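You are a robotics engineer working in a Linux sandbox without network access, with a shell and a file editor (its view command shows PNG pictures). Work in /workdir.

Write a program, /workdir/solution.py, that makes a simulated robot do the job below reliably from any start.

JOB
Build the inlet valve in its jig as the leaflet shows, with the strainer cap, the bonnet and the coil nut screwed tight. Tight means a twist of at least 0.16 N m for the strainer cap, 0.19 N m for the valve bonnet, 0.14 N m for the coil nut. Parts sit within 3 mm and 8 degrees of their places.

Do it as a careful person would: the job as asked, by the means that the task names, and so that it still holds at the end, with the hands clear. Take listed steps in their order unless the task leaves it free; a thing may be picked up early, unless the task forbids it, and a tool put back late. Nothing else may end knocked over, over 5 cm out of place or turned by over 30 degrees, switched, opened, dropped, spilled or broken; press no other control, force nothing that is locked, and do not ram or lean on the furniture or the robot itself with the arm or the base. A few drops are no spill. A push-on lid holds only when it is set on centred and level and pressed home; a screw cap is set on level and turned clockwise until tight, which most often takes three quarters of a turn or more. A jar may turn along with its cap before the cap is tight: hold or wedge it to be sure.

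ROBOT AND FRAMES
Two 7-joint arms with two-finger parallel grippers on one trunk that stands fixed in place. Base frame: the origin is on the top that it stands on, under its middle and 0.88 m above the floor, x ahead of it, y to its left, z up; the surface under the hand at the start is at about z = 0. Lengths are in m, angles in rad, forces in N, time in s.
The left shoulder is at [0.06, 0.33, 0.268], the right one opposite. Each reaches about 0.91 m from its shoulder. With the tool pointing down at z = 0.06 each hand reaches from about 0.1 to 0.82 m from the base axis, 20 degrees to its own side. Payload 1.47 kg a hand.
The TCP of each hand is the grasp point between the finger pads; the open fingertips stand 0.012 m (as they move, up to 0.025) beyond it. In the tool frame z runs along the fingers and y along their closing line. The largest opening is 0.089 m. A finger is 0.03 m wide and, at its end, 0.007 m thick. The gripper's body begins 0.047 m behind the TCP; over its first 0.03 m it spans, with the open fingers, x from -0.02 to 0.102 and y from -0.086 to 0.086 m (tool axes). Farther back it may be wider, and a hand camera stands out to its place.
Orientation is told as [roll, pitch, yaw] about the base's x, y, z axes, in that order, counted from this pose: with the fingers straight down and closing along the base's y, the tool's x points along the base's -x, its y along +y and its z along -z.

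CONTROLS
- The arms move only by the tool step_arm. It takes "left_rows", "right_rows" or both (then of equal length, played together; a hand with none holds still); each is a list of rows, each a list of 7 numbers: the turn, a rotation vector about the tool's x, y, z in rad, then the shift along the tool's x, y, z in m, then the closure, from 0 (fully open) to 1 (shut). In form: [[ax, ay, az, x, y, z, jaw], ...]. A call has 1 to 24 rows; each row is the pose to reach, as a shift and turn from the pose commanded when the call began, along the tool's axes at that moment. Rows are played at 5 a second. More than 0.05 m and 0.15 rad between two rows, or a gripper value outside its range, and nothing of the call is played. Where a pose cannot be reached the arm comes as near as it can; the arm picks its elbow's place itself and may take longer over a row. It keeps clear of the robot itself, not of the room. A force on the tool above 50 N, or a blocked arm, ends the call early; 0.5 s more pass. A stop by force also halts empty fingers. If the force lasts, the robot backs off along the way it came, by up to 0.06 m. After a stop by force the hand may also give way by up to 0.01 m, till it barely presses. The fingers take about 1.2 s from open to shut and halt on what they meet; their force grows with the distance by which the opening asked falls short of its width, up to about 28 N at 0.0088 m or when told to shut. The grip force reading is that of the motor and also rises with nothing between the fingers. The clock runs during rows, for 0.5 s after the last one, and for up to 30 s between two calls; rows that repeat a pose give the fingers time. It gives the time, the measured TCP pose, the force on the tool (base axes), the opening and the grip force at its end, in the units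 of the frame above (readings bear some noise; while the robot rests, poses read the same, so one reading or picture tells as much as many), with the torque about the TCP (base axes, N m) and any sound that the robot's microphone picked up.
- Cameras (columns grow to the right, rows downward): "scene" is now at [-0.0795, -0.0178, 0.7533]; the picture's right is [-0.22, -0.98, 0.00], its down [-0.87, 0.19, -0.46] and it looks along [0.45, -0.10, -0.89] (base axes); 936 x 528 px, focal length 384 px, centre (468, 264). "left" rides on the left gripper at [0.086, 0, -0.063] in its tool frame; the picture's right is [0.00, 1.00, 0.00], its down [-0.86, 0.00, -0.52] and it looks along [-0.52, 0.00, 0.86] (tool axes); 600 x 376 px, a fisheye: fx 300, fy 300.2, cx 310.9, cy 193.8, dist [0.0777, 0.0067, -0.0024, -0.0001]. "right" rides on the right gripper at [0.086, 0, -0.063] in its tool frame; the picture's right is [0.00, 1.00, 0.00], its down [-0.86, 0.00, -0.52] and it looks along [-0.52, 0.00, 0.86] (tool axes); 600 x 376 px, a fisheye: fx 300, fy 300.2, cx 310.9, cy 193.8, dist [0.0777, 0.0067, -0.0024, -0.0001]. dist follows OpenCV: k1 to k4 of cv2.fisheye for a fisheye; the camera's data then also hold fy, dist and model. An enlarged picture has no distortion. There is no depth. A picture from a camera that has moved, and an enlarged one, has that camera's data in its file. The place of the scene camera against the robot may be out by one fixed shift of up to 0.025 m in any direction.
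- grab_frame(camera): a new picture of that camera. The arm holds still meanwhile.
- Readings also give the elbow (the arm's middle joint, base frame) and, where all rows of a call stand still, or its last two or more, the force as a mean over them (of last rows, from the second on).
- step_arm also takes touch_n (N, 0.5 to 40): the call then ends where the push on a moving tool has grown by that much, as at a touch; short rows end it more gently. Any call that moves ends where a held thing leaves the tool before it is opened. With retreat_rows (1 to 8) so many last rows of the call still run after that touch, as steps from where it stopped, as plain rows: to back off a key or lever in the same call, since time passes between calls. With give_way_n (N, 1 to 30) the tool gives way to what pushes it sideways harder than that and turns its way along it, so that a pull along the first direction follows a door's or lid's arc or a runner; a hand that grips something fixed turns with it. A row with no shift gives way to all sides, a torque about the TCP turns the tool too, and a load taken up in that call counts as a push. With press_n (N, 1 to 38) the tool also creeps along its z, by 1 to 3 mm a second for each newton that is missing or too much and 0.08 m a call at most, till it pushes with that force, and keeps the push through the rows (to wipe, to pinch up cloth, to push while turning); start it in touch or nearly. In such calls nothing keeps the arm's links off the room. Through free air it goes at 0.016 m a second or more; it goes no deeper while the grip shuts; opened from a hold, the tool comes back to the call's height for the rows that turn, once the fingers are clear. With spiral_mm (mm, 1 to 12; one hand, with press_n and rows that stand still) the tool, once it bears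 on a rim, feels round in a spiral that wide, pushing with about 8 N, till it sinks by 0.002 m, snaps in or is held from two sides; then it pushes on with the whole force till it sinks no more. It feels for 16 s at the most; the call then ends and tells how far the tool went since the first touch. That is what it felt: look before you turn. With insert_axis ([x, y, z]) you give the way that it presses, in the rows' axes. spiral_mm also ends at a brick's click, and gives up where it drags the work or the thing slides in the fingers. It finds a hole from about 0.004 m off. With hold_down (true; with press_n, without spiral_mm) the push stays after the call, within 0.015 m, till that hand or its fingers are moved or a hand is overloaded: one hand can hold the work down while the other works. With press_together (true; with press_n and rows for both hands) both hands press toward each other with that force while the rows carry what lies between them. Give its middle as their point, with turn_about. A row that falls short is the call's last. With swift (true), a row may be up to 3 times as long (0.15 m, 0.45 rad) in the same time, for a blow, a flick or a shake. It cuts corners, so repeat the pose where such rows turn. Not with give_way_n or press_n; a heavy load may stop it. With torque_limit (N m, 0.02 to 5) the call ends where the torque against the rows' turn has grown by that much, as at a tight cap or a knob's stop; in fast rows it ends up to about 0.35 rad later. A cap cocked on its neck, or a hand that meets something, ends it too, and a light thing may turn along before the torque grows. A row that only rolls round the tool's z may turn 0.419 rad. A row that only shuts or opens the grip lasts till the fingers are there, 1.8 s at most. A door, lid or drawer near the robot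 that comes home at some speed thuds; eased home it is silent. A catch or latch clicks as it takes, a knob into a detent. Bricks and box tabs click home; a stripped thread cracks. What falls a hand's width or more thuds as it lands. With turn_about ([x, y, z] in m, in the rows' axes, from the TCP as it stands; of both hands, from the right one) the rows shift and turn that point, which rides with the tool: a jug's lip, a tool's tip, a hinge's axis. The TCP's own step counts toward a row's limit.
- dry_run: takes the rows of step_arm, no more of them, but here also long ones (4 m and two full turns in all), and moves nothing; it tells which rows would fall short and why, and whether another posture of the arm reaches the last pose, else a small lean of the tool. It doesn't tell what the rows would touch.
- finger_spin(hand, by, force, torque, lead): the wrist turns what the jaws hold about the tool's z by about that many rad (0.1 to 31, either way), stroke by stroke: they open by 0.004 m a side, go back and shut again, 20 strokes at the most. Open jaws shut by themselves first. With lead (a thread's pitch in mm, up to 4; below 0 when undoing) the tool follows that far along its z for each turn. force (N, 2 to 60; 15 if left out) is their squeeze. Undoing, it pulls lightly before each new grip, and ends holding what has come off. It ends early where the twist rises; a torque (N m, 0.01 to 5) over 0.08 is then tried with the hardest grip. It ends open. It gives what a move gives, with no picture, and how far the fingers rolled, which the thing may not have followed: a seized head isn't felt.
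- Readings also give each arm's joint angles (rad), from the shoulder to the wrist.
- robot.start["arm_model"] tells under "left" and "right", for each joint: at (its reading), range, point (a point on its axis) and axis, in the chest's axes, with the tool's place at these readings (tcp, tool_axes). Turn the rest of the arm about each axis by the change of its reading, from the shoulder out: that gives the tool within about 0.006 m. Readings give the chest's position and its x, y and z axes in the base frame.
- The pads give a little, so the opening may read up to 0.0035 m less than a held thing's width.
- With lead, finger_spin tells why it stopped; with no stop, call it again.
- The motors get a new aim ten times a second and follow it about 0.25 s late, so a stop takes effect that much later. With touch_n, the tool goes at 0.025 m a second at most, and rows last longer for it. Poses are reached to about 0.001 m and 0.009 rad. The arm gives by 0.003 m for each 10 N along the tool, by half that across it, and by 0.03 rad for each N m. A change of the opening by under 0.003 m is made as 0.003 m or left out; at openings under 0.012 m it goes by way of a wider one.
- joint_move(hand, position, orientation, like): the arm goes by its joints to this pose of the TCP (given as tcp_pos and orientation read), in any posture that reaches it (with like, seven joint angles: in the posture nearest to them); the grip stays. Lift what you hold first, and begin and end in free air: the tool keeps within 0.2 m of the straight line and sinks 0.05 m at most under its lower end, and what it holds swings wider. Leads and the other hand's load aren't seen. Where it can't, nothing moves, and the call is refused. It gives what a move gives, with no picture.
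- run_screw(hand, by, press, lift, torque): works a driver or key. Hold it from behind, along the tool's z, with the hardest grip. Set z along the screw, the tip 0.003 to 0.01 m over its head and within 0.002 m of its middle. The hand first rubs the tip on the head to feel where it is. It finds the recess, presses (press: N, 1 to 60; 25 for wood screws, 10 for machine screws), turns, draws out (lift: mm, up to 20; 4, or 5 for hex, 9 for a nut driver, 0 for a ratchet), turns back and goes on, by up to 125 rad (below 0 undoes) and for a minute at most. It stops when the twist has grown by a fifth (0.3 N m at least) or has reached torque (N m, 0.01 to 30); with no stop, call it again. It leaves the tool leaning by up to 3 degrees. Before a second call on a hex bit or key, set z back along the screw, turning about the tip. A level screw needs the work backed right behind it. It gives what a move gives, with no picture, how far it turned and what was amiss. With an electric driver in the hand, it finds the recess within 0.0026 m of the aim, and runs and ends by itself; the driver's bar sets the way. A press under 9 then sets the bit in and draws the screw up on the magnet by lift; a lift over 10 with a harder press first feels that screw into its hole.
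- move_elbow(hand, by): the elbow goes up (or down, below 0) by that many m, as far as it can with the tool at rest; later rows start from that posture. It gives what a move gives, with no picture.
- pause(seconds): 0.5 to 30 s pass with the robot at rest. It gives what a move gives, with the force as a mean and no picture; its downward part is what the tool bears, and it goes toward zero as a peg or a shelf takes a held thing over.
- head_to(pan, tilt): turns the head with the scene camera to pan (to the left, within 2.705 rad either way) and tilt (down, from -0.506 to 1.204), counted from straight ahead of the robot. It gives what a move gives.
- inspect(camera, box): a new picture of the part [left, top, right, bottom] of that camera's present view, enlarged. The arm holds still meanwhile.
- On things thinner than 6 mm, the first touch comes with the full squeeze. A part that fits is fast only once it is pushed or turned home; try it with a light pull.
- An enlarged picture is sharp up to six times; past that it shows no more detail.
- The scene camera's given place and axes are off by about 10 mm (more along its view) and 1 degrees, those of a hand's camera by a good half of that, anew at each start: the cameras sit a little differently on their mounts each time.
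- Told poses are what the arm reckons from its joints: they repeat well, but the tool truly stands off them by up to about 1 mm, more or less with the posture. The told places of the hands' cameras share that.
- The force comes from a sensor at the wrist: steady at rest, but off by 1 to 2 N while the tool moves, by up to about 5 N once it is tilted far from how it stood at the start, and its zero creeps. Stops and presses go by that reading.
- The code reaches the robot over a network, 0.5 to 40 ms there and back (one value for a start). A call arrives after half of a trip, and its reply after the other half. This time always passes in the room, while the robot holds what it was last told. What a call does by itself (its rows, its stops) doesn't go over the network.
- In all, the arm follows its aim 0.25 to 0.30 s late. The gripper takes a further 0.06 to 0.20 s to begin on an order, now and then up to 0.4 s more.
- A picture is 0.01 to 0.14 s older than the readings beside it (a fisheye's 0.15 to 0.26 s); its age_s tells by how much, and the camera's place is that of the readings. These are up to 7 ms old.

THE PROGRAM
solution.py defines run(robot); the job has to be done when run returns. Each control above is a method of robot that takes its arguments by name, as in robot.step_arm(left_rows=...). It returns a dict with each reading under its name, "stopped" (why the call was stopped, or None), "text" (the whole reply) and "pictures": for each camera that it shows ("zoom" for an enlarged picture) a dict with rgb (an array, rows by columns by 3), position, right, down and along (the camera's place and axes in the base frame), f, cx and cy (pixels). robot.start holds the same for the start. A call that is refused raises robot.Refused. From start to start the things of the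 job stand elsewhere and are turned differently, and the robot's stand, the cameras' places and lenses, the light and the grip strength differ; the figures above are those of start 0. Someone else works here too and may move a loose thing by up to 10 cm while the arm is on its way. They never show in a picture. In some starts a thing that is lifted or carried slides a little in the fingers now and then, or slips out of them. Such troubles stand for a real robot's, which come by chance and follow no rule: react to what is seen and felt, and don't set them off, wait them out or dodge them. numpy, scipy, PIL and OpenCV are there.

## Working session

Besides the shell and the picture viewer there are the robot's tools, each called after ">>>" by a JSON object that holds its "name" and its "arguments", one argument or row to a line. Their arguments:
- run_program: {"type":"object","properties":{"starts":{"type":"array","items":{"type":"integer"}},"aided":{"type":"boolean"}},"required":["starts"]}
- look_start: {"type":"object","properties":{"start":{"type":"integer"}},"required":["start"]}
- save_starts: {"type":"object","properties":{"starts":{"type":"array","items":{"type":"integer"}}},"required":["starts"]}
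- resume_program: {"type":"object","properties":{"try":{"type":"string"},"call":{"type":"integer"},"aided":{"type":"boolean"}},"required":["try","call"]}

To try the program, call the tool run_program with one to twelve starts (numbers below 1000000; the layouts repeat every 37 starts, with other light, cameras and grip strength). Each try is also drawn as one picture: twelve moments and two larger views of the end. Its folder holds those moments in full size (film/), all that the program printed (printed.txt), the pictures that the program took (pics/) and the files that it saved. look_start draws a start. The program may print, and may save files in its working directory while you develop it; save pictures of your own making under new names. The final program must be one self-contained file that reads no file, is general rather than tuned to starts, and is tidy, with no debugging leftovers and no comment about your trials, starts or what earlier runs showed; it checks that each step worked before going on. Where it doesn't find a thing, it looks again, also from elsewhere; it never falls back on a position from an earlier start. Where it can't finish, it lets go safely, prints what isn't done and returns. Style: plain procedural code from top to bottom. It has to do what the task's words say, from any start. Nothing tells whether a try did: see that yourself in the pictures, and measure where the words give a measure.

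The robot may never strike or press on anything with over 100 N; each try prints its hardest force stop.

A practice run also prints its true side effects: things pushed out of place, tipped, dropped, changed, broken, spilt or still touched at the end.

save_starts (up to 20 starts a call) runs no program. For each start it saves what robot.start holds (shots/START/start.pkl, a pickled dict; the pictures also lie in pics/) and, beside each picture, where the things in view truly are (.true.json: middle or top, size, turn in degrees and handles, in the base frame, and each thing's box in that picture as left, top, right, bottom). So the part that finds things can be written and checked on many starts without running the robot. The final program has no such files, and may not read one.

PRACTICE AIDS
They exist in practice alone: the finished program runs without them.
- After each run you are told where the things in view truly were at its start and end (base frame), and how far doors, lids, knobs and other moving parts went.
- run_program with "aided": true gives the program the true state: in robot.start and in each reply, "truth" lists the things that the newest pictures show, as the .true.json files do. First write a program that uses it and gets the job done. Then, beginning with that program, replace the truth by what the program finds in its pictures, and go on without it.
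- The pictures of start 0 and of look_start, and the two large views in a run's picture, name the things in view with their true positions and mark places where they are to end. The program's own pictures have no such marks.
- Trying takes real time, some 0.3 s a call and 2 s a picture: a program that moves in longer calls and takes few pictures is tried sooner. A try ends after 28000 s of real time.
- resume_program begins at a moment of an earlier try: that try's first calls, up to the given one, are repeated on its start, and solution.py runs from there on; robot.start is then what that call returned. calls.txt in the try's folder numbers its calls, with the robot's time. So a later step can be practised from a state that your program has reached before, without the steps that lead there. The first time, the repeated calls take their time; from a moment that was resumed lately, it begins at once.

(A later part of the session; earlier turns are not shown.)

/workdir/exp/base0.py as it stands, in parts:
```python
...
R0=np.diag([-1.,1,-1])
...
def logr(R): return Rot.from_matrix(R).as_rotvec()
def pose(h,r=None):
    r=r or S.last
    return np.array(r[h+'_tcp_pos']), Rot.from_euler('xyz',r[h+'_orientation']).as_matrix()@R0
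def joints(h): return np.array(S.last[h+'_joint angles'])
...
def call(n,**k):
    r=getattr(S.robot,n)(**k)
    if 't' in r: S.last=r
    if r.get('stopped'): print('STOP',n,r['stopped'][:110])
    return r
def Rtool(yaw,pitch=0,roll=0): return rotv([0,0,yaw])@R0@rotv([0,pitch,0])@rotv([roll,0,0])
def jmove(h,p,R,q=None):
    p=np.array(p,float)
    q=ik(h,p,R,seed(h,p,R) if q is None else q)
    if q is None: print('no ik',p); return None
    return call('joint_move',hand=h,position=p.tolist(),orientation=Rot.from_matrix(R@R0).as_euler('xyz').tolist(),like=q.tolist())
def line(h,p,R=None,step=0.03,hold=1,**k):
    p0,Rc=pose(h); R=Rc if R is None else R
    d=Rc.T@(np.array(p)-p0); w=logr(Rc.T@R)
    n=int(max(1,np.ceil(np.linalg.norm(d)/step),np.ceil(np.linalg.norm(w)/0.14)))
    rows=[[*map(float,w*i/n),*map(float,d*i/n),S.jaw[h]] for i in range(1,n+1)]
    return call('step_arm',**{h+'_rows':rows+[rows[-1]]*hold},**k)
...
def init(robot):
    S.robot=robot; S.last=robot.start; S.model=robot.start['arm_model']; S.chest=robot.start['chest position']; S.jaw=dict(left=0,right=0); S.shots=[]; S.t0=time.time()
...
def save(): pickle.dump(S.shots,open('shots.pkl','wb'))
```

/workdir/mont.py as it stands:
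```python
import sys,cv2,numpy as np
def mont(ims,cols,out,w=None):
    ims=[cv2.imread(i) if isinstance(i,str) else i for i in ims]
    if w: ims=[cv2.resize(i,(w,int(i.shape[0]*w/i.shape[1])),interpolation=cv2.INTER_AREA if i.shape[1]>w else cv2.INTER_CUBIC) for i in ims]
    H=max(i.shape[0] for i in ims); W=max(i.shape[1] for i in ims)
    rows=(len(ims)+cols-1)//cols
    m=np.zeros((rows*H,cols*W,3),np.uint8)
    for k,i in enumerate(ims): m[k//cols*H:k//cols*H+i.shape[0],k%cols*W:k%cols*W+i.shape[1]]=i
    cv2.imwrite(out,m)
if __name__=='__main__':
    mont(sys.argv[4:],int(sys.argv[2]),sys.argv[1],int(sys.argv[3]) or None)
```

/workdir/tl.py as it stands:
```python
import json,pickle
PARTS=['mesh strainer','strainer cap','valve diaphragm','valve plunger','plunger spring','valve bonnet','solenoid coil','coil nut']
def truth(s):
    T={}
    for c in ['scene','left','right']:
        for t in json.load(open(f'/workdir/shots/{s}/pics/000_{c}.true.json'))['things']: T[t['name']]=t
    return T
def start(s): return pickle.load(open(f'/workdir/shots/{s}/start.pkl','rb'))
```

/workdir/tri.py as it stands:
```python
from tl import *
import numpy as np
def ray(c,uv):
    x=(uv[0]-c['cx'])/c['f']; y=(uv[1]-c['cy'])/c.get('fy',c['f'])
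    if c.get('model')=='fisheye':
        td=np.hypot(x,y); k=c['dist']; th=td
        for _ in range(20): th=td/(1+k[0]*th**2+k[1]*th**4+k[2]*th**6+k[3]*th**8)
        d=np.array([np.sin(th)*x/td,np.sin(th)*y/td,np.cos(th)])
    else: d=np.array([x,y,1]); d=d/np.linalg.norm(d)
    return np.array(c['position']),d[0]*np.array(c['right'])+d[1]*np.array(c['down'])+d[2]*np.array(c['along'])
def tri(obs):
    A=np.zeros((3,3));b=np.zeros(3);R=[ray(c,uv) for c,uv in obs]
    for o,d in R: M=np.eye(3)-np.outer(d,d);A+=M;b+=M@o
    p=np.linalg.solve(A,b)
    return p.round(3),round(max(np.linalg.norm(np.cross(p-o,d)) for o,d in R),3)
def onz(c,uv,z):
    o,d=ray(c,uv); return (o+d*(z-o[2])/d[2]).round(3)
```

View /workdir/pics/a.png

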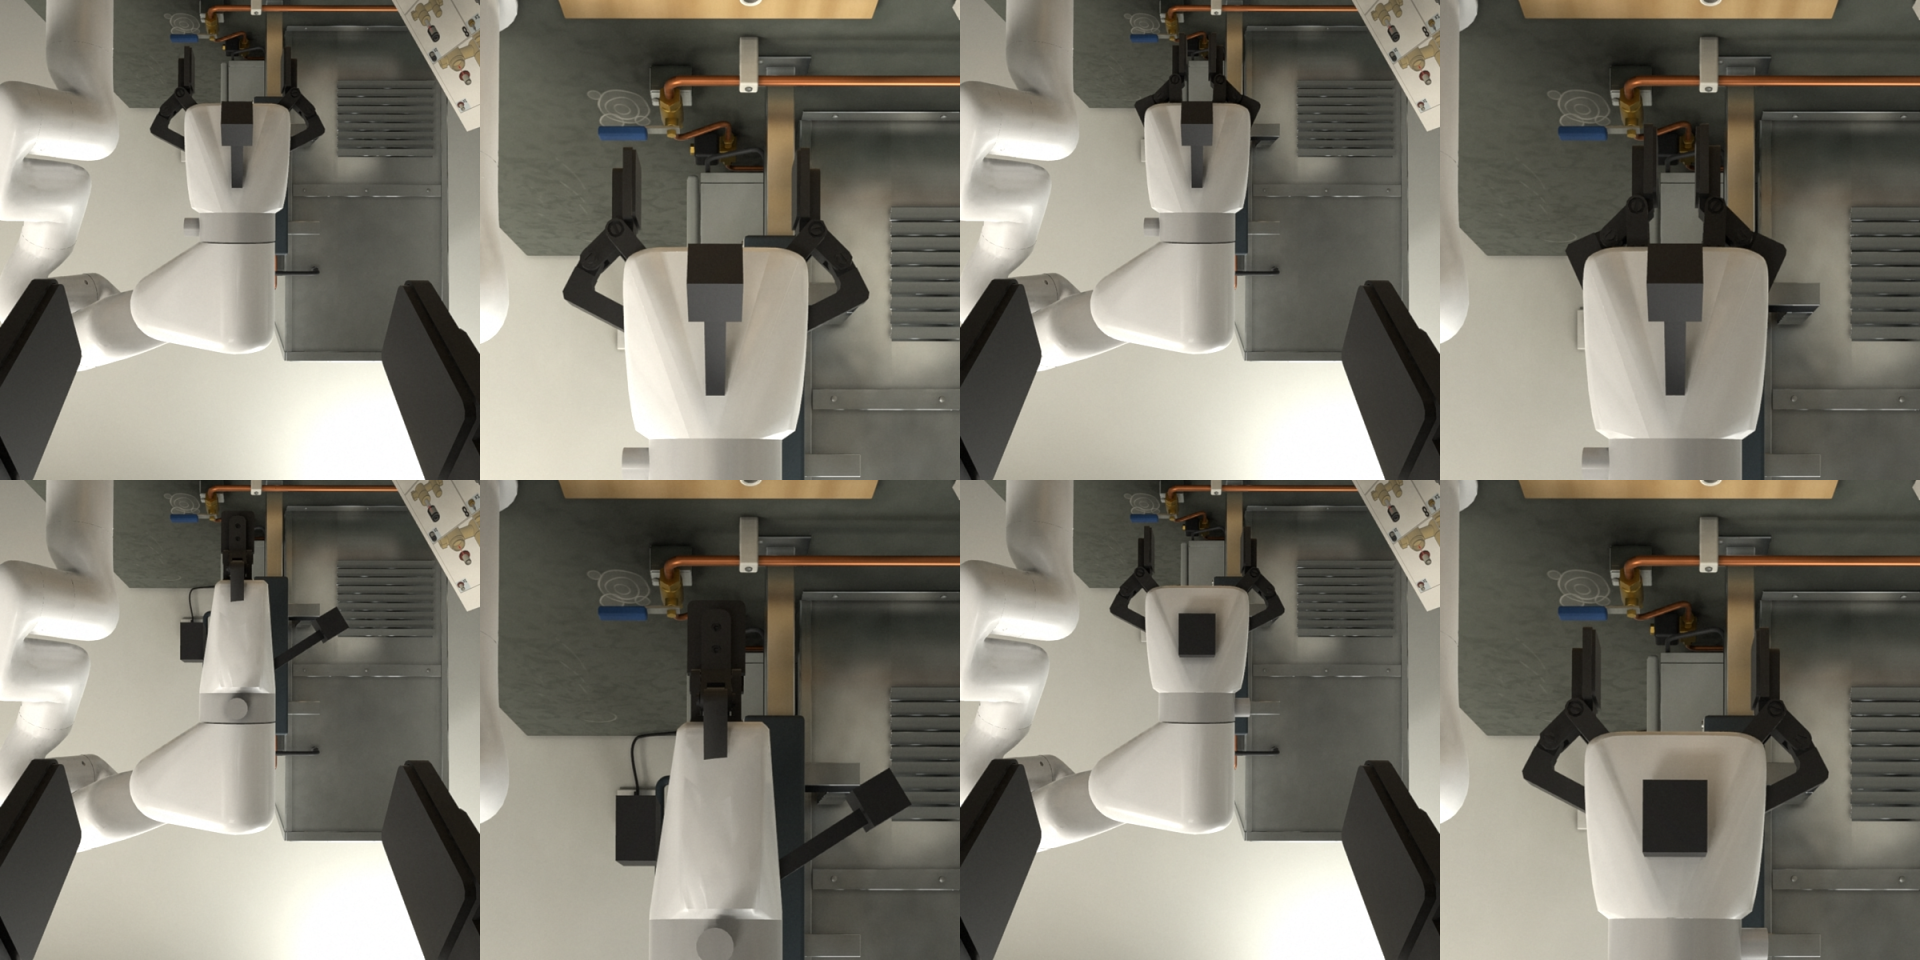

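```bash
cd /workdir; d=runs/009_start33; python3 - <<E
import pickle
from mont import mont
S=pickle.load(open('$d/shots.pkl','rb'))
V=[s['rgb'][...,::-1] for s in S if s['tag']=='valve']; B=[s['rgb'][...,::-1] for s in S if s['tag']=='big']
mont([V[2],V[9],V[7],B[2],B[9],B[8]],3,'pics/a.png',600)
print([(s['f'],s['rgb'].shape) for s in S if s['tag']=='valve'][:3])
E
```

```text
[(723.6, (600, 600, 3)), (723.6, (600, 600, 3)), (723.6, (600, 600, 3))]
```

View /workdir/pics/a.png

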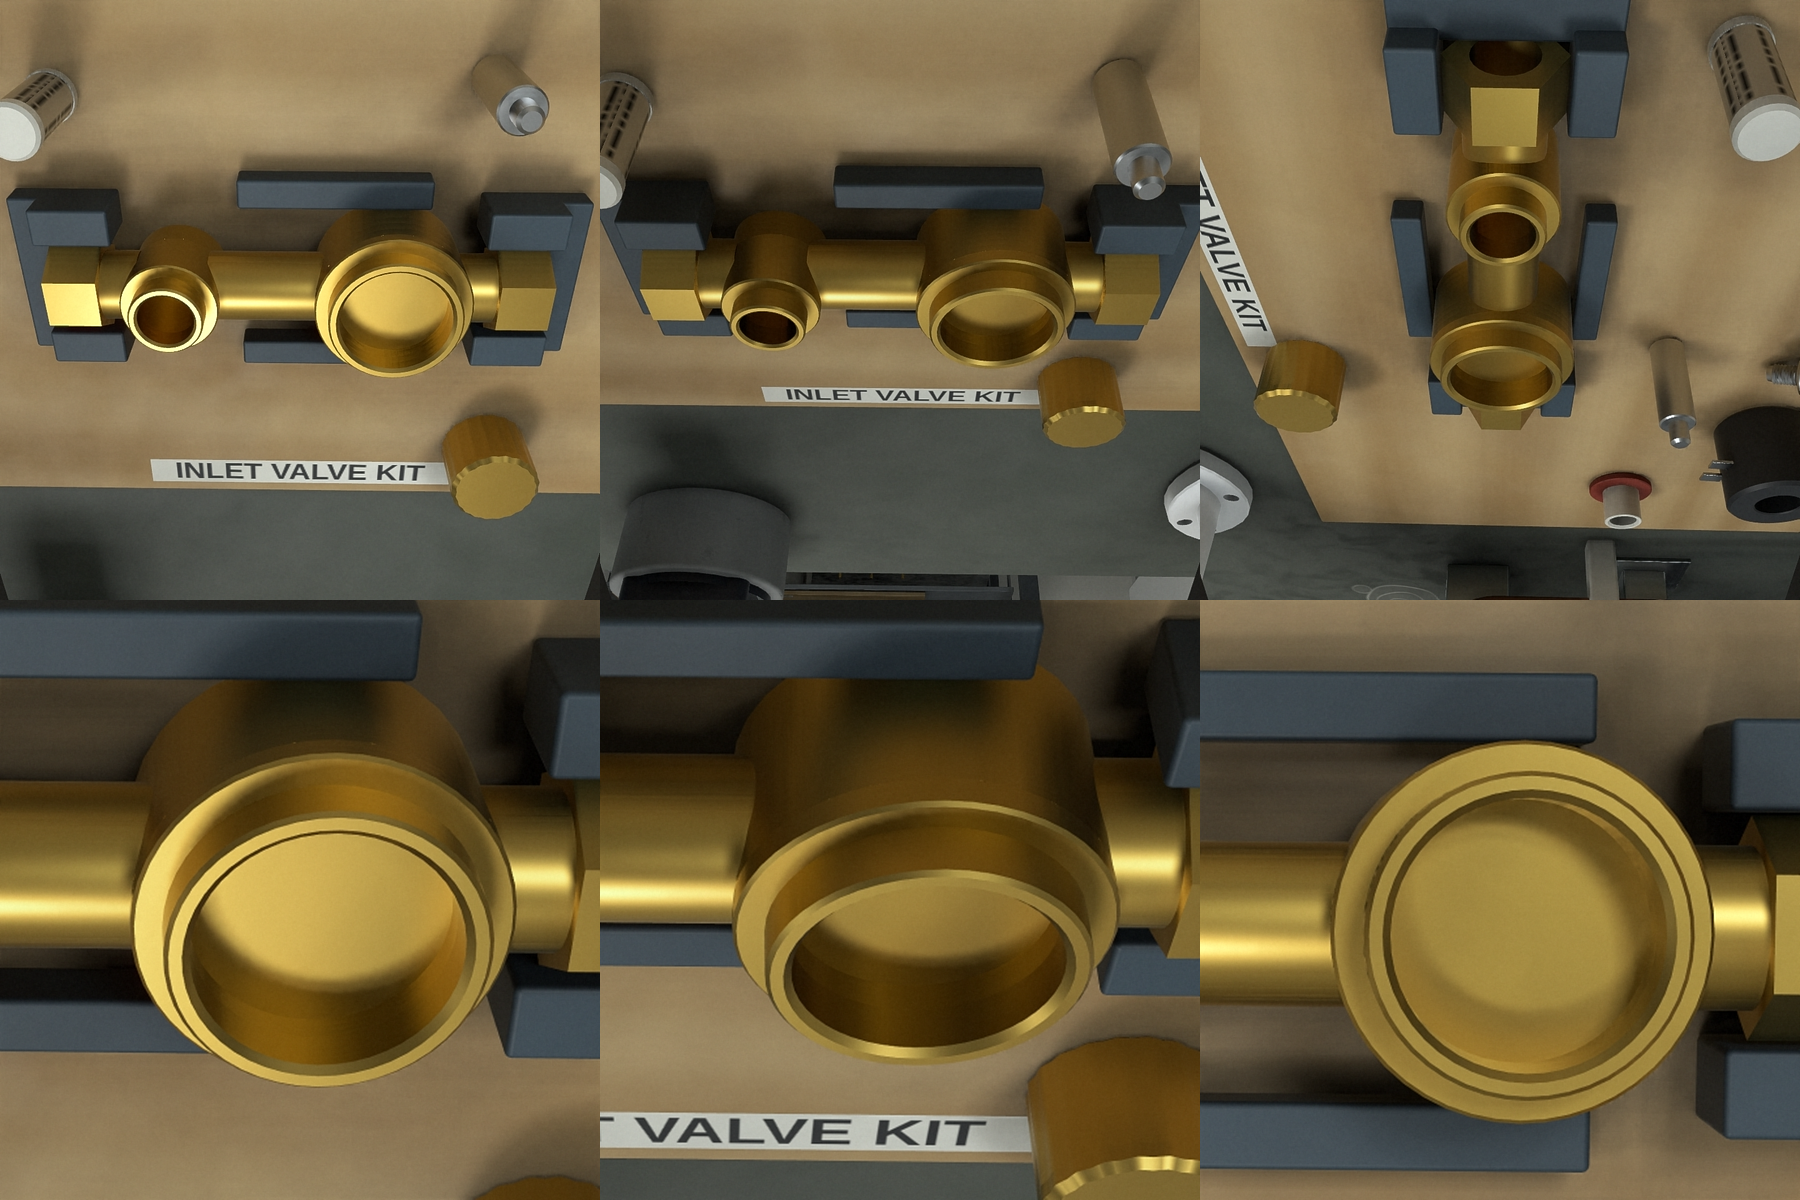

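```bash
cd /workdir; cat > vis0.py <<'E'
import numpy as np, cv2, pickle
from types import SimpleNamespace as NS
from scipy.spatial.transform import Rotation as Rot
from scipy.optimize import least_squares
def rotv(v): return cv2.Rodrigues(np.asarray(v,float))[0]
def mkview(pic,mount=np.zeros(6)):
    R=np.column_stack([pic['right'],pic['down'],pic['along']]); u,_,vt=np.linalg.svd(R); R=u@vt
    img=cv2.GaussianBlur(np.log(pic['rgb'].astype(np.float32)+25),(0,0),0.9)
    gx=cv2.Sobel(img,-1,1,0,scale=1/8); gy=cv2.Sobel(img,-1,0,1,scale=1/8)
    J=np.dstack([(gx*gx).sum(2),(gx*gy).sum(2),(gy*gy).sum(2)])
    g0=max(10*np.median(J[...,0]+J[...,2]),0.02**2)
    Js=cv2.GaussianBlur(J,(0,0),1.0)
    F=np.dstack([Js[...,0]-Js[...,2],2*Js[...,1]])/(Js[...,0]+Js[...,2]+g0)[...,None]
    v=NS(rgb=pic['rgb'],p0=np.array(pic['position']),R0=R,f=pic['f'],c=np.array([pic['cx'],pic['cy']]),J=J,F=F,g0=g0,pic=pic)
    setmount(v,mount); return v
def setmount(v,m): v.p=v.p0+v.R0@m[:3]; v.R=v.R0@rotv(m[3:6])
def proj(v,P):
    d=(P-v.p)@v.R; return v.c+v.f*d[...,:2]/d[...,2:]
def samp(img,uv):
    uv=np.asarray(uv,np.float32); s=uv.shape[:-1]; u=uv.reshape(-1,2); n=len(u); w=1024
    u=np.vstack([u,np.zeros((-n%w,2),np.float32)]).reshape(-1,w,2)
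    o=cv2.remap(img,u,None,cv2.INTER_LINEAR); return o.reshape(-1,*img.shape[2:])[:n].reshape(*s,*img.shape[2:])
def normals(v,P,T):
    uv=proj(v,P); t=proj(v,P+1e-4*T)-uv; t/=np.linalg.norm(t,axis=-1,keepdims=True)+1e-12
    return uv,np.stack([-t[...,1],t[...,0]],-1)
def search(v,uv,n,r):
    F=np.pad(v.F,((r,r),(r,r),(0,0))); W=np.lib.stride_tricks.sliding_window_view(F,(2*r+1,2*r+1),(0,1))
    k=np.round(uv).astype(int); ok=(k>=0).all(1)&(k<600).all(1); k=k[ok]; n=n[ok]
    w=np.stack([n[:,0]**2-n[:,1]**2,2*n[:,0]*n[:,1]],1).astype(np.float32)
    sc=np.tensordot(w,W[k[:,1],k[:,0]],2); i=np.unravel_index(sc.argmax(),sc.shape)
    return np.array([i[1]-r,i[0]-r]),sc[i]/len(uv)
def peaks(v,uv,n,gate):
    d=np.arange(-np.ceil(gate)-1,np.ceil(gate)+1.1,0.5); t=n[:,::-1]*[1,-1]
    J=sum(samp(v.J,uv[:,None]+d[:,None]*n[:,None]+k*t[:,None]) for k in(-1.5,0,1.5))/3
    e=J[...,0]*n[:,:1]**2+2*J[...,1]*n[:,:1]*n[:,1:]+J[...,2]*n[:,1:]**2
    a,b,c=e[:,:-4],e[:,2:-2],e[:,4:]
    tr=(J[...,0]+J[...,2])[:,2:-2]
    s=np.clip(2*b-tr,0,None)/(tr+v.g0*0.5)*((b>=e[:,1:-3])&(b>e[:,3:-1]))
    k=(s*np.exp(-(d[2:-2]/gate)**2)).argmax(1); i=np.arange(len(k))
    a,b,c=np.log(a[i,k]+1e-9),np.log(b[i,k]+1e-9),np.log(c[i,k]+1e-9)
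    off=d[2:-2][k]+np.clip(0.5*(a-c)/np.minimum(a-2*b+c,-1e-6),-.5,.5)
    return np.nan_to_num(off),np.nan_to_num(s[i,k])
def circle(c,r,n=60,R=np.eye(3)):
    a=np.arange(n)*2*np.pi/n; u=np.stack([np.cos(a),np.sin(a),0*a],1)
    return np.array(c)+r*u@R.T,np.stack([-u[:,1],u[:,0],u[:,2]],1)@R.T
E
cat > cal1.py <<'E'
from vis0 import *
from mont import mont
S=pickle.load(open('runs/009_start33/shots.pkl','rb'))
V=[mkview(s) for s in S if s['tag'] in('valve','big')]
def model(g):
    P=[];T=[]
    for c,r in [((g[0],g[1],0.047),g[4]),((g[0],g[1],0.047),g[5]),((g[2],g[3],0.047),g[6]),((g[2],g[3],0.047),g[7])]:
        p,t=circle(c,r); P.append(p);T.append(t)
    return np.vstack(P),np.vstack(T)
g=np.array([0.265,-0.150,0.265,-0.080,0.0194,0.0181,0.0105,0.0092]); m=np.zeros(6)
V0=V[::2]; obs=[]
for v in V0:
    P,T=model(g); o=[]
    for sl in (slice(0,120),slice(120,240)):
        uv,n=normals(v,P[sl],T[sl]); sh,sc=search(v,uv,n,50); o.append(uv.mean(0)+sh); print(sh,round(sc,2),end='  ')
    obs.append(o); print()
def res(x):
    gg=np.r_[x[6:10],g[4:]]; P,T=model(gg); r=[]
    for v,o in zip(V0,obs):
        setmount(v,x[:6]); r+=[proj(v,P[:120]).mean(0)-o[0],proj(v,P[120:]).mean(0)-o[1]]
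    return np.concatenate(r)
s=least_squares(res,np.r_[m,g[:4]],loss='soft_l1',x_scale=1e-3); print(s.x.round(4),s.fun.round(1))
x=np.r_[s.x,g[4:]]
for gate in [3,2,2,1.5,1.5]:
    D=[]
    for v in V0:
        setmount(v,x[:6]); uv,n=normals(v,*model(x[6:])); off,w=peaks(v,uv,n,gate); D.append((uv+off[:,None]*n,n,np.sqrt(w)))
    def res(x):
        P,T=model(x[6:]); r=[]
        for v,(t,n,w) in zip(V0,D):
            setmount(v,x[:6]); r.append(((proj(v,P)-t)*n).sum(1)*w)
        return np.concatenate(r)
    s=least_squares(res,x,loss='cauchy',f_scale=gate/2,x_scale=1e-3); x=s.x; print((x*1000).round(2),s.fun.std().round(2))
ims=[]
for v in V:
    setmount(v,x[:6]); P,T=model(x[6:]); uv,n=normals(v,P,T)
    sh=np.zeros(2)
    for it in range(4):
        off,w=peaks(v,uv+sh,n,2.5 if v.f>1000 else 1.5); w=w/(1+off**2); sh+=np.linalg.lstsq(n*w[:,None],off*w,rcond=None)[0]
    dist=np.linalg.norm(v.p-P.mean(0)); print((sh*dist/v.f*1000).round(2),end=' ' if v.f<1000 else '\n')
    im=v.rgb[...,::-1].copy()
    for u in uv: cv2.circle(im,tuple(np.round(u*8).astype(int)),6,(255,0,255),-1,cv2.LINE_AA,3)
    ims.append(im)
mont([ims[i] for i in (4,5,19)],3,'pics/a.png'); np.save('mount33.npy',x)
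E
python3 cal1.py
```

```text
[-2 13] 0.91  [-3  6] 0.97  
[-5 10] 0.99  [-2  3] 0.98  
[-4  6] 0.96  [0 2] 0.98  
[-1  6] 0.84  [3 5] 0.96  
[4 6] 0.92  [5 8] 0.97  
[8 6] 0.97  [ 6 13] 0.98  
[3 2] 0.97  [6 7] 0.97  
[3 0] 0.85  [6 8] 0.88  
[-3  5] 0.98  [1 2] 0.97  
[-6  3] 0.87  [1 3] 0.93  
[0 5] 0.98  [5 1] 0.99  
[-4  6] 0.93  [-1  3] 0.98  
[ 0.0021 -0.003   0.0005 -0.0039 -0.0113 -0.0118  0.2659 -0.1484  0.2661
 -0.08  ] [ 0.1  0.1 -0.1  0.6  0.2 -0.3 -0.1  0.5  0.3 -0.2  0.6  0.4  0.9 -3.
  1.3 -0.7 -0.5 -3.2  0.9  0.1 -1.5 -0.7 -1.7 -1.2  0.2  0.2  0.5  0.1
  0.9  3.8 -0.7  0.7 -0.9  0.3  0.  -0.2  2.3  3.5 -0.6  0.3 -0.1 -0.4
 -0.3  0.2 -1.1  0.1 -0.3 -0.1]
[   1.66   -3.25    2.98   -4.53   -9.85  -14.59  266.08 -148.13  266.01
  -80.41   19.29   17.69   10.53    9.13] 0.79
[   1.64   -3.32    3.21   -4.67   -9.76  -14.65  266.1  -148.11  266.04
  -80.46   19.26   17.67   10.53    9.14] 0.58
[   1.64   -3.32    3.22   -4.67   -9.75  -14.4   266.1  -148.11  266.06
  -80.46   19.26   17.67   10.53    9.14] 0.56
[   1.64   -3.31    3.11   -4.65   -9.78  -14.73  266.1  -148.12  266.04
  -80.44   19.27   17.68   10.54    9.14] 0.56
[   1.64   -3.32    3.1    -4.65   -9.78  -14.73  266.1  -148.13  266.04
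  -80.44   19.27   17.68   10.54    9.14] 0.56
[-0.    0.02] [0.05 0.07]
[0.06 0.02] [0.13 0.16]
[-0.11 -0.11] [-0.08 -0.04]
[-0.14  0.08] [-0.06  0.21]
[-0.23  0.09] [-0.13  0.27]
[0.25 0.07] [0.25 0.19]
[-0.16 -0.19] [-0.15 -0.12]
[0.2 0.3] [0.23 0.34]
[ 0.08 -0.24] [ 0.12 -0.21]
[0.11 0.12] [0.08 0.16]
[ 0.02 -0.01]
[0.05 0.01]
[ 0.1  -0.04] [0.12 0.07]
```

```bash
cd /workdir; python3 - <<'E'
from vis0 import *
from tri import *
S=pickle.load(open('runs/009_start33/shots.pkl','rb'))
for s in [s for s in S if s['tag']=='valve']+[S[0]]:
    p,R=s['pose']; v=mkview(s)
    Rn=np.array([[0,1,0],[-.8572,0,-.515],[-.515,0,.8572]]).T
    print(((v.p0-p)@R*1000).round(2),(Rot.from_matrix((R@Rn).T@v.R0).as_rotvec()*1000).round(1))
for s in (0,1,2,3,4,5):
    st=start(s)
    for h in('left','right'):
        R=Rot.from_euler('xyz',st[h+'_orientation']).as_matrix()@np.diag([-1.,1,-1]); print(((st['pictures'][h]['position']-st[h+'_tcp_pos'])@R*1000).round(2),end=' ')
    print()
c=start(0)['pictures']['scene']; print([onz(c,u,0) for u in [(441,405),(414,408),(469,400),(436,380)]],onz(c,(606,342),0),onz(c,(571,345),0))
c=[s for s in S if s['tag']=='valve'][9]; print([onz(c,u,0) for u in [(100,490),(25,510),(190,520)]])
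E
```

```text
[ 86.6   -0.86 -63.8 ] [-1.8 -1.4  0.6]
[ 86.52  -0.67 -63.77] [-0.5  0.3  0.7]
[ 8.71e+01 -1.00e-02 -6.36e+01] [-3.   1.   2.4]
[ 86.9    0.48 -63.89] [-3.7  1.2  1.2]
[ 86.3    0.68 -63.7 ] [-4.6 -0.9 -0.2]
[ 85.19   0.87 -63.57] [-3.1 -2.5 -0.1]
[ 86.2    0.35 -63.72] [-4.5 -0.1  0.8]
[ 85.77   1.18 -63.68] [-2.8 -1.1  0.6]
[ 87.22  -0.12 -63.27] [-1.3  1.6  1.2]
[ 86.93   0.39 -63.77] [-3.  -0.1  2. ]
[ 87.1   -0.11 -63.5 ] [-3.1  1.3  2.5]
[ 87.     0.19 -63.6 ] [-3.3  1.3  2.3]
[ 84.97   0.38 -64.01] [-3.3 -1.  -0.6]
[ 86.1  -0.6 -64.4] [ 86.1  -1.  -63.7] 
[ 86.   -0.5 -64.2] [ 86.2  -0.7 -63.7] 
[ 86.7  -0.3 -63.9] [ 87.1   0.  -63.7] 
[ 86.   -0.3 -64.6] [ 85.83  -0.97 -63.99] 
[ 85.6    0.29 -64.5 ] [ 85.    0.1 -64. ] 
[ 8.60e+01  3.00e-02 -6.39e+01] [ 86.5   0.3 -63.7] 
[array([0.028, 0.01 , 0.   ]), array([0.034, 0.06 , 0.   ]), array([ 0.026, -0.043,  0.   ]), array([0.075, 0.011, 0.   ])] [ 0.074 -0.334  0.   ] [ 0.084 -0.264  0.   ]
[array([ 0.046, -0.004,  0.   ]), array([0.018, 0.047, 0.   ]), array([ 0.001, -0.05 ,  0.   ])]
```

```bash
cd /workdir; python3 - <<'E'
import re
s=open('vis0.py').read()
s=s.replace("    setmount(v,mount); return v","    if TCP and pic.get('pose') is not None: p,Rt=pic['pose']; v.p0=p+Rt@[.086,0,-.063]; v.R0=Rt@RN\n    setmount(v,mount); return v")
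s=s.replace("def mkview","import os\nTCP=int(os.environ.get('TCP',1))\nRN=np.array([[0,1,0],[-np.cos(.5411),0,-np.sin(.5411)],[-np.sin(.5411),0,np.cos(.5411)]]).T\ndef mkview")
open('vis0.py','w').write(s)
E
python3 cal1.py | tail -n 14
```

```text
  -79.86   19.35   17.75   10.57    9.19] 0.5
[0.05 0.1 ] [0.1  0.14]
[ 0.16 -0.11] [ 0.28 -0.01]
[-0.09 -0.17] [-0.04 -0.12]
[-0.1   0.09] [-0.06  0.17]
[-0.01  0.12] [0.04 0.23]
[-0.03 -0.04] [-0.02  0.06]
[ 0.2  -0.21] [ 0.2  -0.15]
[-0.08  0.15] [-0.   0.2]
[0.07 0.19] [0.1  0.22]
[-0.04  0.05] [-0.02  0.1 ]
[-0.02 -0.05]
[-0.01 -0.05]
[-0.08 -0.22] [ 0.   -0.13]
```

```bash
cd /workdir; cat > exp/e3.py <<'E'
def run(robot):
    init(robot); h='right'
    jmove('left',[0.35,0.3,0.35],Rtool(1.5))
    line(h,[0.3,-0.2,0.3])
    p=np.array([0.265,-0.14,0.12]); R=Rtool(-2.3); p0=p.copy(); Rs=R.copy()
    jmove(h,p,R)
    rng=np.random.default_rng(0); L=[]
    def go(tag,pt,Rt,n,hold=0,**k):
        nonlocal p,R
        d=R.T@(pt-p); w=logr(R.T@Rt)
        rows=[[*map(float,w*i/n),*map(float,d*i/n),0] for i in range(1,n+1)]
        call('step_arm',right_rows=rows+[rows[-1]]*hold,**k); p,R=pt,Rt
        m,Rm=pose(h); L.append((tag,p-p0,logr(R@Rs.T),m-p,logr(Rm@R.T),joints(h)))
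    for i in range(24): go('tiny',p0+[0.00015*(i+1),0,0],Rs,1)
    for i in range(14): go('tinyrot',p0,rotv([0.0015*(i+1),0,0])@Rs,1)
    for i in range(24): go('one',p0+rng.uniform(-.004,.004,3),Rs,1,1)
    for i in range(16): go('onerot',p0+rng.uniform(-.004,.004,3),rotv(rng.uniform(-.03,.03,3))@Rs,1,1)
    for i in range(10):
        go('up',p0+[0,0,0.03],Rs,1); go('slow',p0+[0,0,rng.uniform(-.002,.002)],Rs,10,0,touch_n=5)
    pickle.dump(L,open('L.pkl','wb'))
E
cat exp/base0.py exp/e3.py > solution.py
```

```text
(no output)
```

>>> {"name": "run_program", "arguments": {
  "starts": [33]
}}

```text
start 33: the program ran to its end; ended at 106 s after 101 calls; force stops 0; side effects: none; picture: runs/010_start33/film.png
truly, at the start (base frame, m): mesh strainer middle [0.322, -0.046, 0.03], turned -166.0 degrees; valve diaphragm middle [0.327, -0.3, 0.022], turned -1.0 degrees; valve plunger middle [0.328, -0.175, 0.033], turned -47.0 degrees; plunger spring middle [0.172, 0.119, 0.02], turned -126.0 degrees; solenoid coil middle [0.378, -0.237, 0.03], turned 85.0 degrees; strainer cap middle [0.186, -0.191, 0.024], turned 39.0 degrees; valve bonnet middle [0.398, -0.17, 0.029], turned -148.0 degrees; coil nut middle [0.331, 0.012, 0.019], turned 31.0 degrees; power switch middle [0.314, -0.445, 0.246], turned to 0.0 degrees (shut 0.0, open 70.0); humidity dial middle [0.315, -0.485, 0.348], turned to 0.0 degrees (shut 0.0, open 270.0); blower switch middle [0.314, -0.525, 0.246], turned to 0.0 degrees (shut 0.0, open 70.0); inlet valve body middle [0.265, -0.119, 0.03], turned -90.0 degrees; water valve lever middle [0.206, -0.475, 0.065], turned to 0.0 degrees (shut 0.0, open 90.0); valve kit board middle [0.3, -0.12, 0.015], turned -90.0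 degrees; water panel carton middle [0.323, 0.338, 0.082], turned -90.0 degrees; valve leaflet middle [0.615, -0.147, 0.133], turned -92.0 degrees
truly, at the end (base frame, m): mesh strainer middle [0.322, -0.046, 0.03], turned -166.0 degrees; valve diaphragm middle [0.327, -0.3, 0.022], turned -1.0 degrees; valve plunger middle [0.328, -0.175, 0.033], turned -47.0 degrees; plunger spring middle [0.172, 0.119, 0.02], turned -126.0 degrees; solenoid coil middle [0.378, -0.237, 0.03], turned 85.0 degrees; strainer cap middle [0.186, -0.191, 0.024], turned 39.0 degrees; valve bonnet middle [0.398, -0.17, 0.029], turned -148.0 degrees; coil nut middle [0.331, 0.012, 0.019], turned 31.0 degrees; inlet valve body middle [0.265, -0.119, 0.03], turned -90.0 degrees; valve kit board middle [0.3, -0.12, 0.015], turned -90.0 degrees; water panel carton middle [0.323, 0.338, 0.082], turned -90.0 degrees; power switch middle [0.314, -0.445, 0.246], turned to 0.0 degrees (shut 0.0, open 70.0); valve leaflet middle [0.615, -0.147, 0.133], turned -92.0 degrees; new pad frame middle [0.392, 0.421, 0.029], turned -92.0 degrees; water valve lever middle [0.206, -0.475, 0.065], turned to 0.0 degrees (shut 0.0, open 90.0); humidity dial middle [0.315, -0.485, 0.348], turned to 0.0 degrees (shut 0.0, open 270.0)
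truly, parts that move: power switch turns from 0 (shut) to 70 (open) degrees: 0 at the start, 0 to 0 on the way, 0 at the end; humidity dial turns from 0 (shut) to 270 (open) degrees: 0 at the start, 0 to 0 on the way, 0 at the end; blower switch turns from 0 (shut) to 70 (open) degrees: 0 at the start, 0 to 0 on the way, 0 at the end; water valve lever turns from 0 (shut) to 90 (open) degrees: 0 at the start, 0 to 0 on the way, 0 at the end
```

```bash
cd /workdir; d=$(ls -d runs/* | tail -1); python3 - <<E
import pickle,numpy as np
L=pickle.load(open('$d/L.pkl','rb'))
np.set_printoptions(suppress=True,precision=1,linewidth=200)
print('tiny x act',np.array([(l[1]+l[3])[0] for l in L if l[0]=='tiny'])*1000)
print('tiny y',np.array([(l[3])[1] for l in L if l[0]=='tiny'])*1000)
print('rot act',np.array([(l[2]+l[4])[0] for l in L if l[0]=='tinyrot'])*1000)
print('rot y',np.array([(l[4])[1] for l in L if l[0]=='tinyrot'])*1000)
print('rot pos',np.array([(l[3]) for l in L if l[0]=='tinyrot']).T*1000)
for t in ['one','onerot','up','slow']:
    E=np.array([np.r_[l[3],l[4]] for l in L if l[0]==t])*1000; print(t,'mean',E.mean(0),'std',E.std(0).round(2).tolist(),'max',abs(E).max(0))
print(np.array([(l[1]+l[3])[:2] for l in L if l[0]=='one']).T*1000)
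print(np.array([(l[2]+l[4])[:2] for l in L if l[0]=='onerot']).T*1000)
E
```

```text
tiny x act [0.3 0.3 0.3 0.3 0.3 0.3 1.4 1.3 1.3 1.3 1.3 1.3 1.3 2.4 2.3 2.3 2.3 2.3 2.3 2.3 2.3 3.4 3.3 3.3]
tiny y [ 0.3  0.3  0.3  0.3  0.3  0.3  0.2  0.2  0.2  0.2  0.2  0.2  0.2 -0.1 -0.1 -0.1 -0.1 -0.1 -0.1 -0.1 -0.1 -0.2 -0.2 -0.2]
rot act [-2.8  5.7  2.8  2.8  2.8 10.  10.  10.  10.  10.  10.  19.3 18.6 18.6]
rot y [-0.2 -1.1  0.2  0.2  0.2 -2.3 -2.3 -2.3 -2.3 -2.3 -2.3 -3.9 -3.2 -3.2]
rot pos [[-0.4 -0.4 -0.3 -0.3 -0.3 -0.3 -0.4 -0.4 -0.4 -0.4 -0.4 -0.3 -0.4 -0.4]
 [ 0.3  0.3  0.5  0.5  0.5  0.5  0.4  0.4  0.4  0.4  0.4  0.4  0.3  0.3]
 [-0.5 -0.5 -0.4 -0.4 -0.4 -0.4 -0.5 -0.5 -0.5 -0.5 -0.5 -0.4 -0.5 -0.5]]
one mean [-0.3  0.   0.2  2.5 -0.2  2. ] std [0.29, 0.29, 0.23, 0.58, 0.65, 0.0] max [0.9 0.6 0.7 2.8 1.3 2. ]
onerot mean [-0.2 -0.2 -0.1 -1.   1.7 -0.2] std [0.32, 0.35, 0.2, 2.32, 2.17, 2.32] max [0.7 0.9 0.4 6.2 4.6 4.9]
up mean [-0.4 -0.   0.1 -0.9 -1.3  0.5] std [0.26, 0.22, 0.38, 0.9, 0.44, 0.67] max [1.  0.4 0.7 1.5 1.5 2. ]
slow mean [-0.4 -0.  -0.4 -1.7  1.4 -0.1] std [0.15, 0.18, 0.28, 0.48, 0.65, 0.3] max [0.7 0.3 0.9 3.  2.7 1. ]
[[ 0.4 -4.1  0.3  3.2  2.8 -3.1 -2.  -2.7  0.8  3.5  0.6  1.8 -0.5 -2.   0.3  3.2 -3.6 -2.3 -1.9  2.4 -1.   0.6 -2.8 -3.7]
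 [-1.8  2.8  2.   2.8 -3.1  3.3 -0.3  1.  -1.3  1.9 -0.6  0.2  2.7  0.4 -1.4 -2.2  2.7  2.6 -2.8 -2.3 -2.7 -1.6  3.1  0.9]]
[[ -5.6  -6.4  26.7  21.1  15.5   5.3 -28.8 -26.4   2.1 -11.8  -7.8   1.1  17.8   9.2 -24.6 -10.8]
 [  8.8   0.2 -19.6  32.    2.2  -4.6  10.1  20.1 -14.    7.8  22.9  22.   -2.4 -10.8  -3.5  -9.2]]
```

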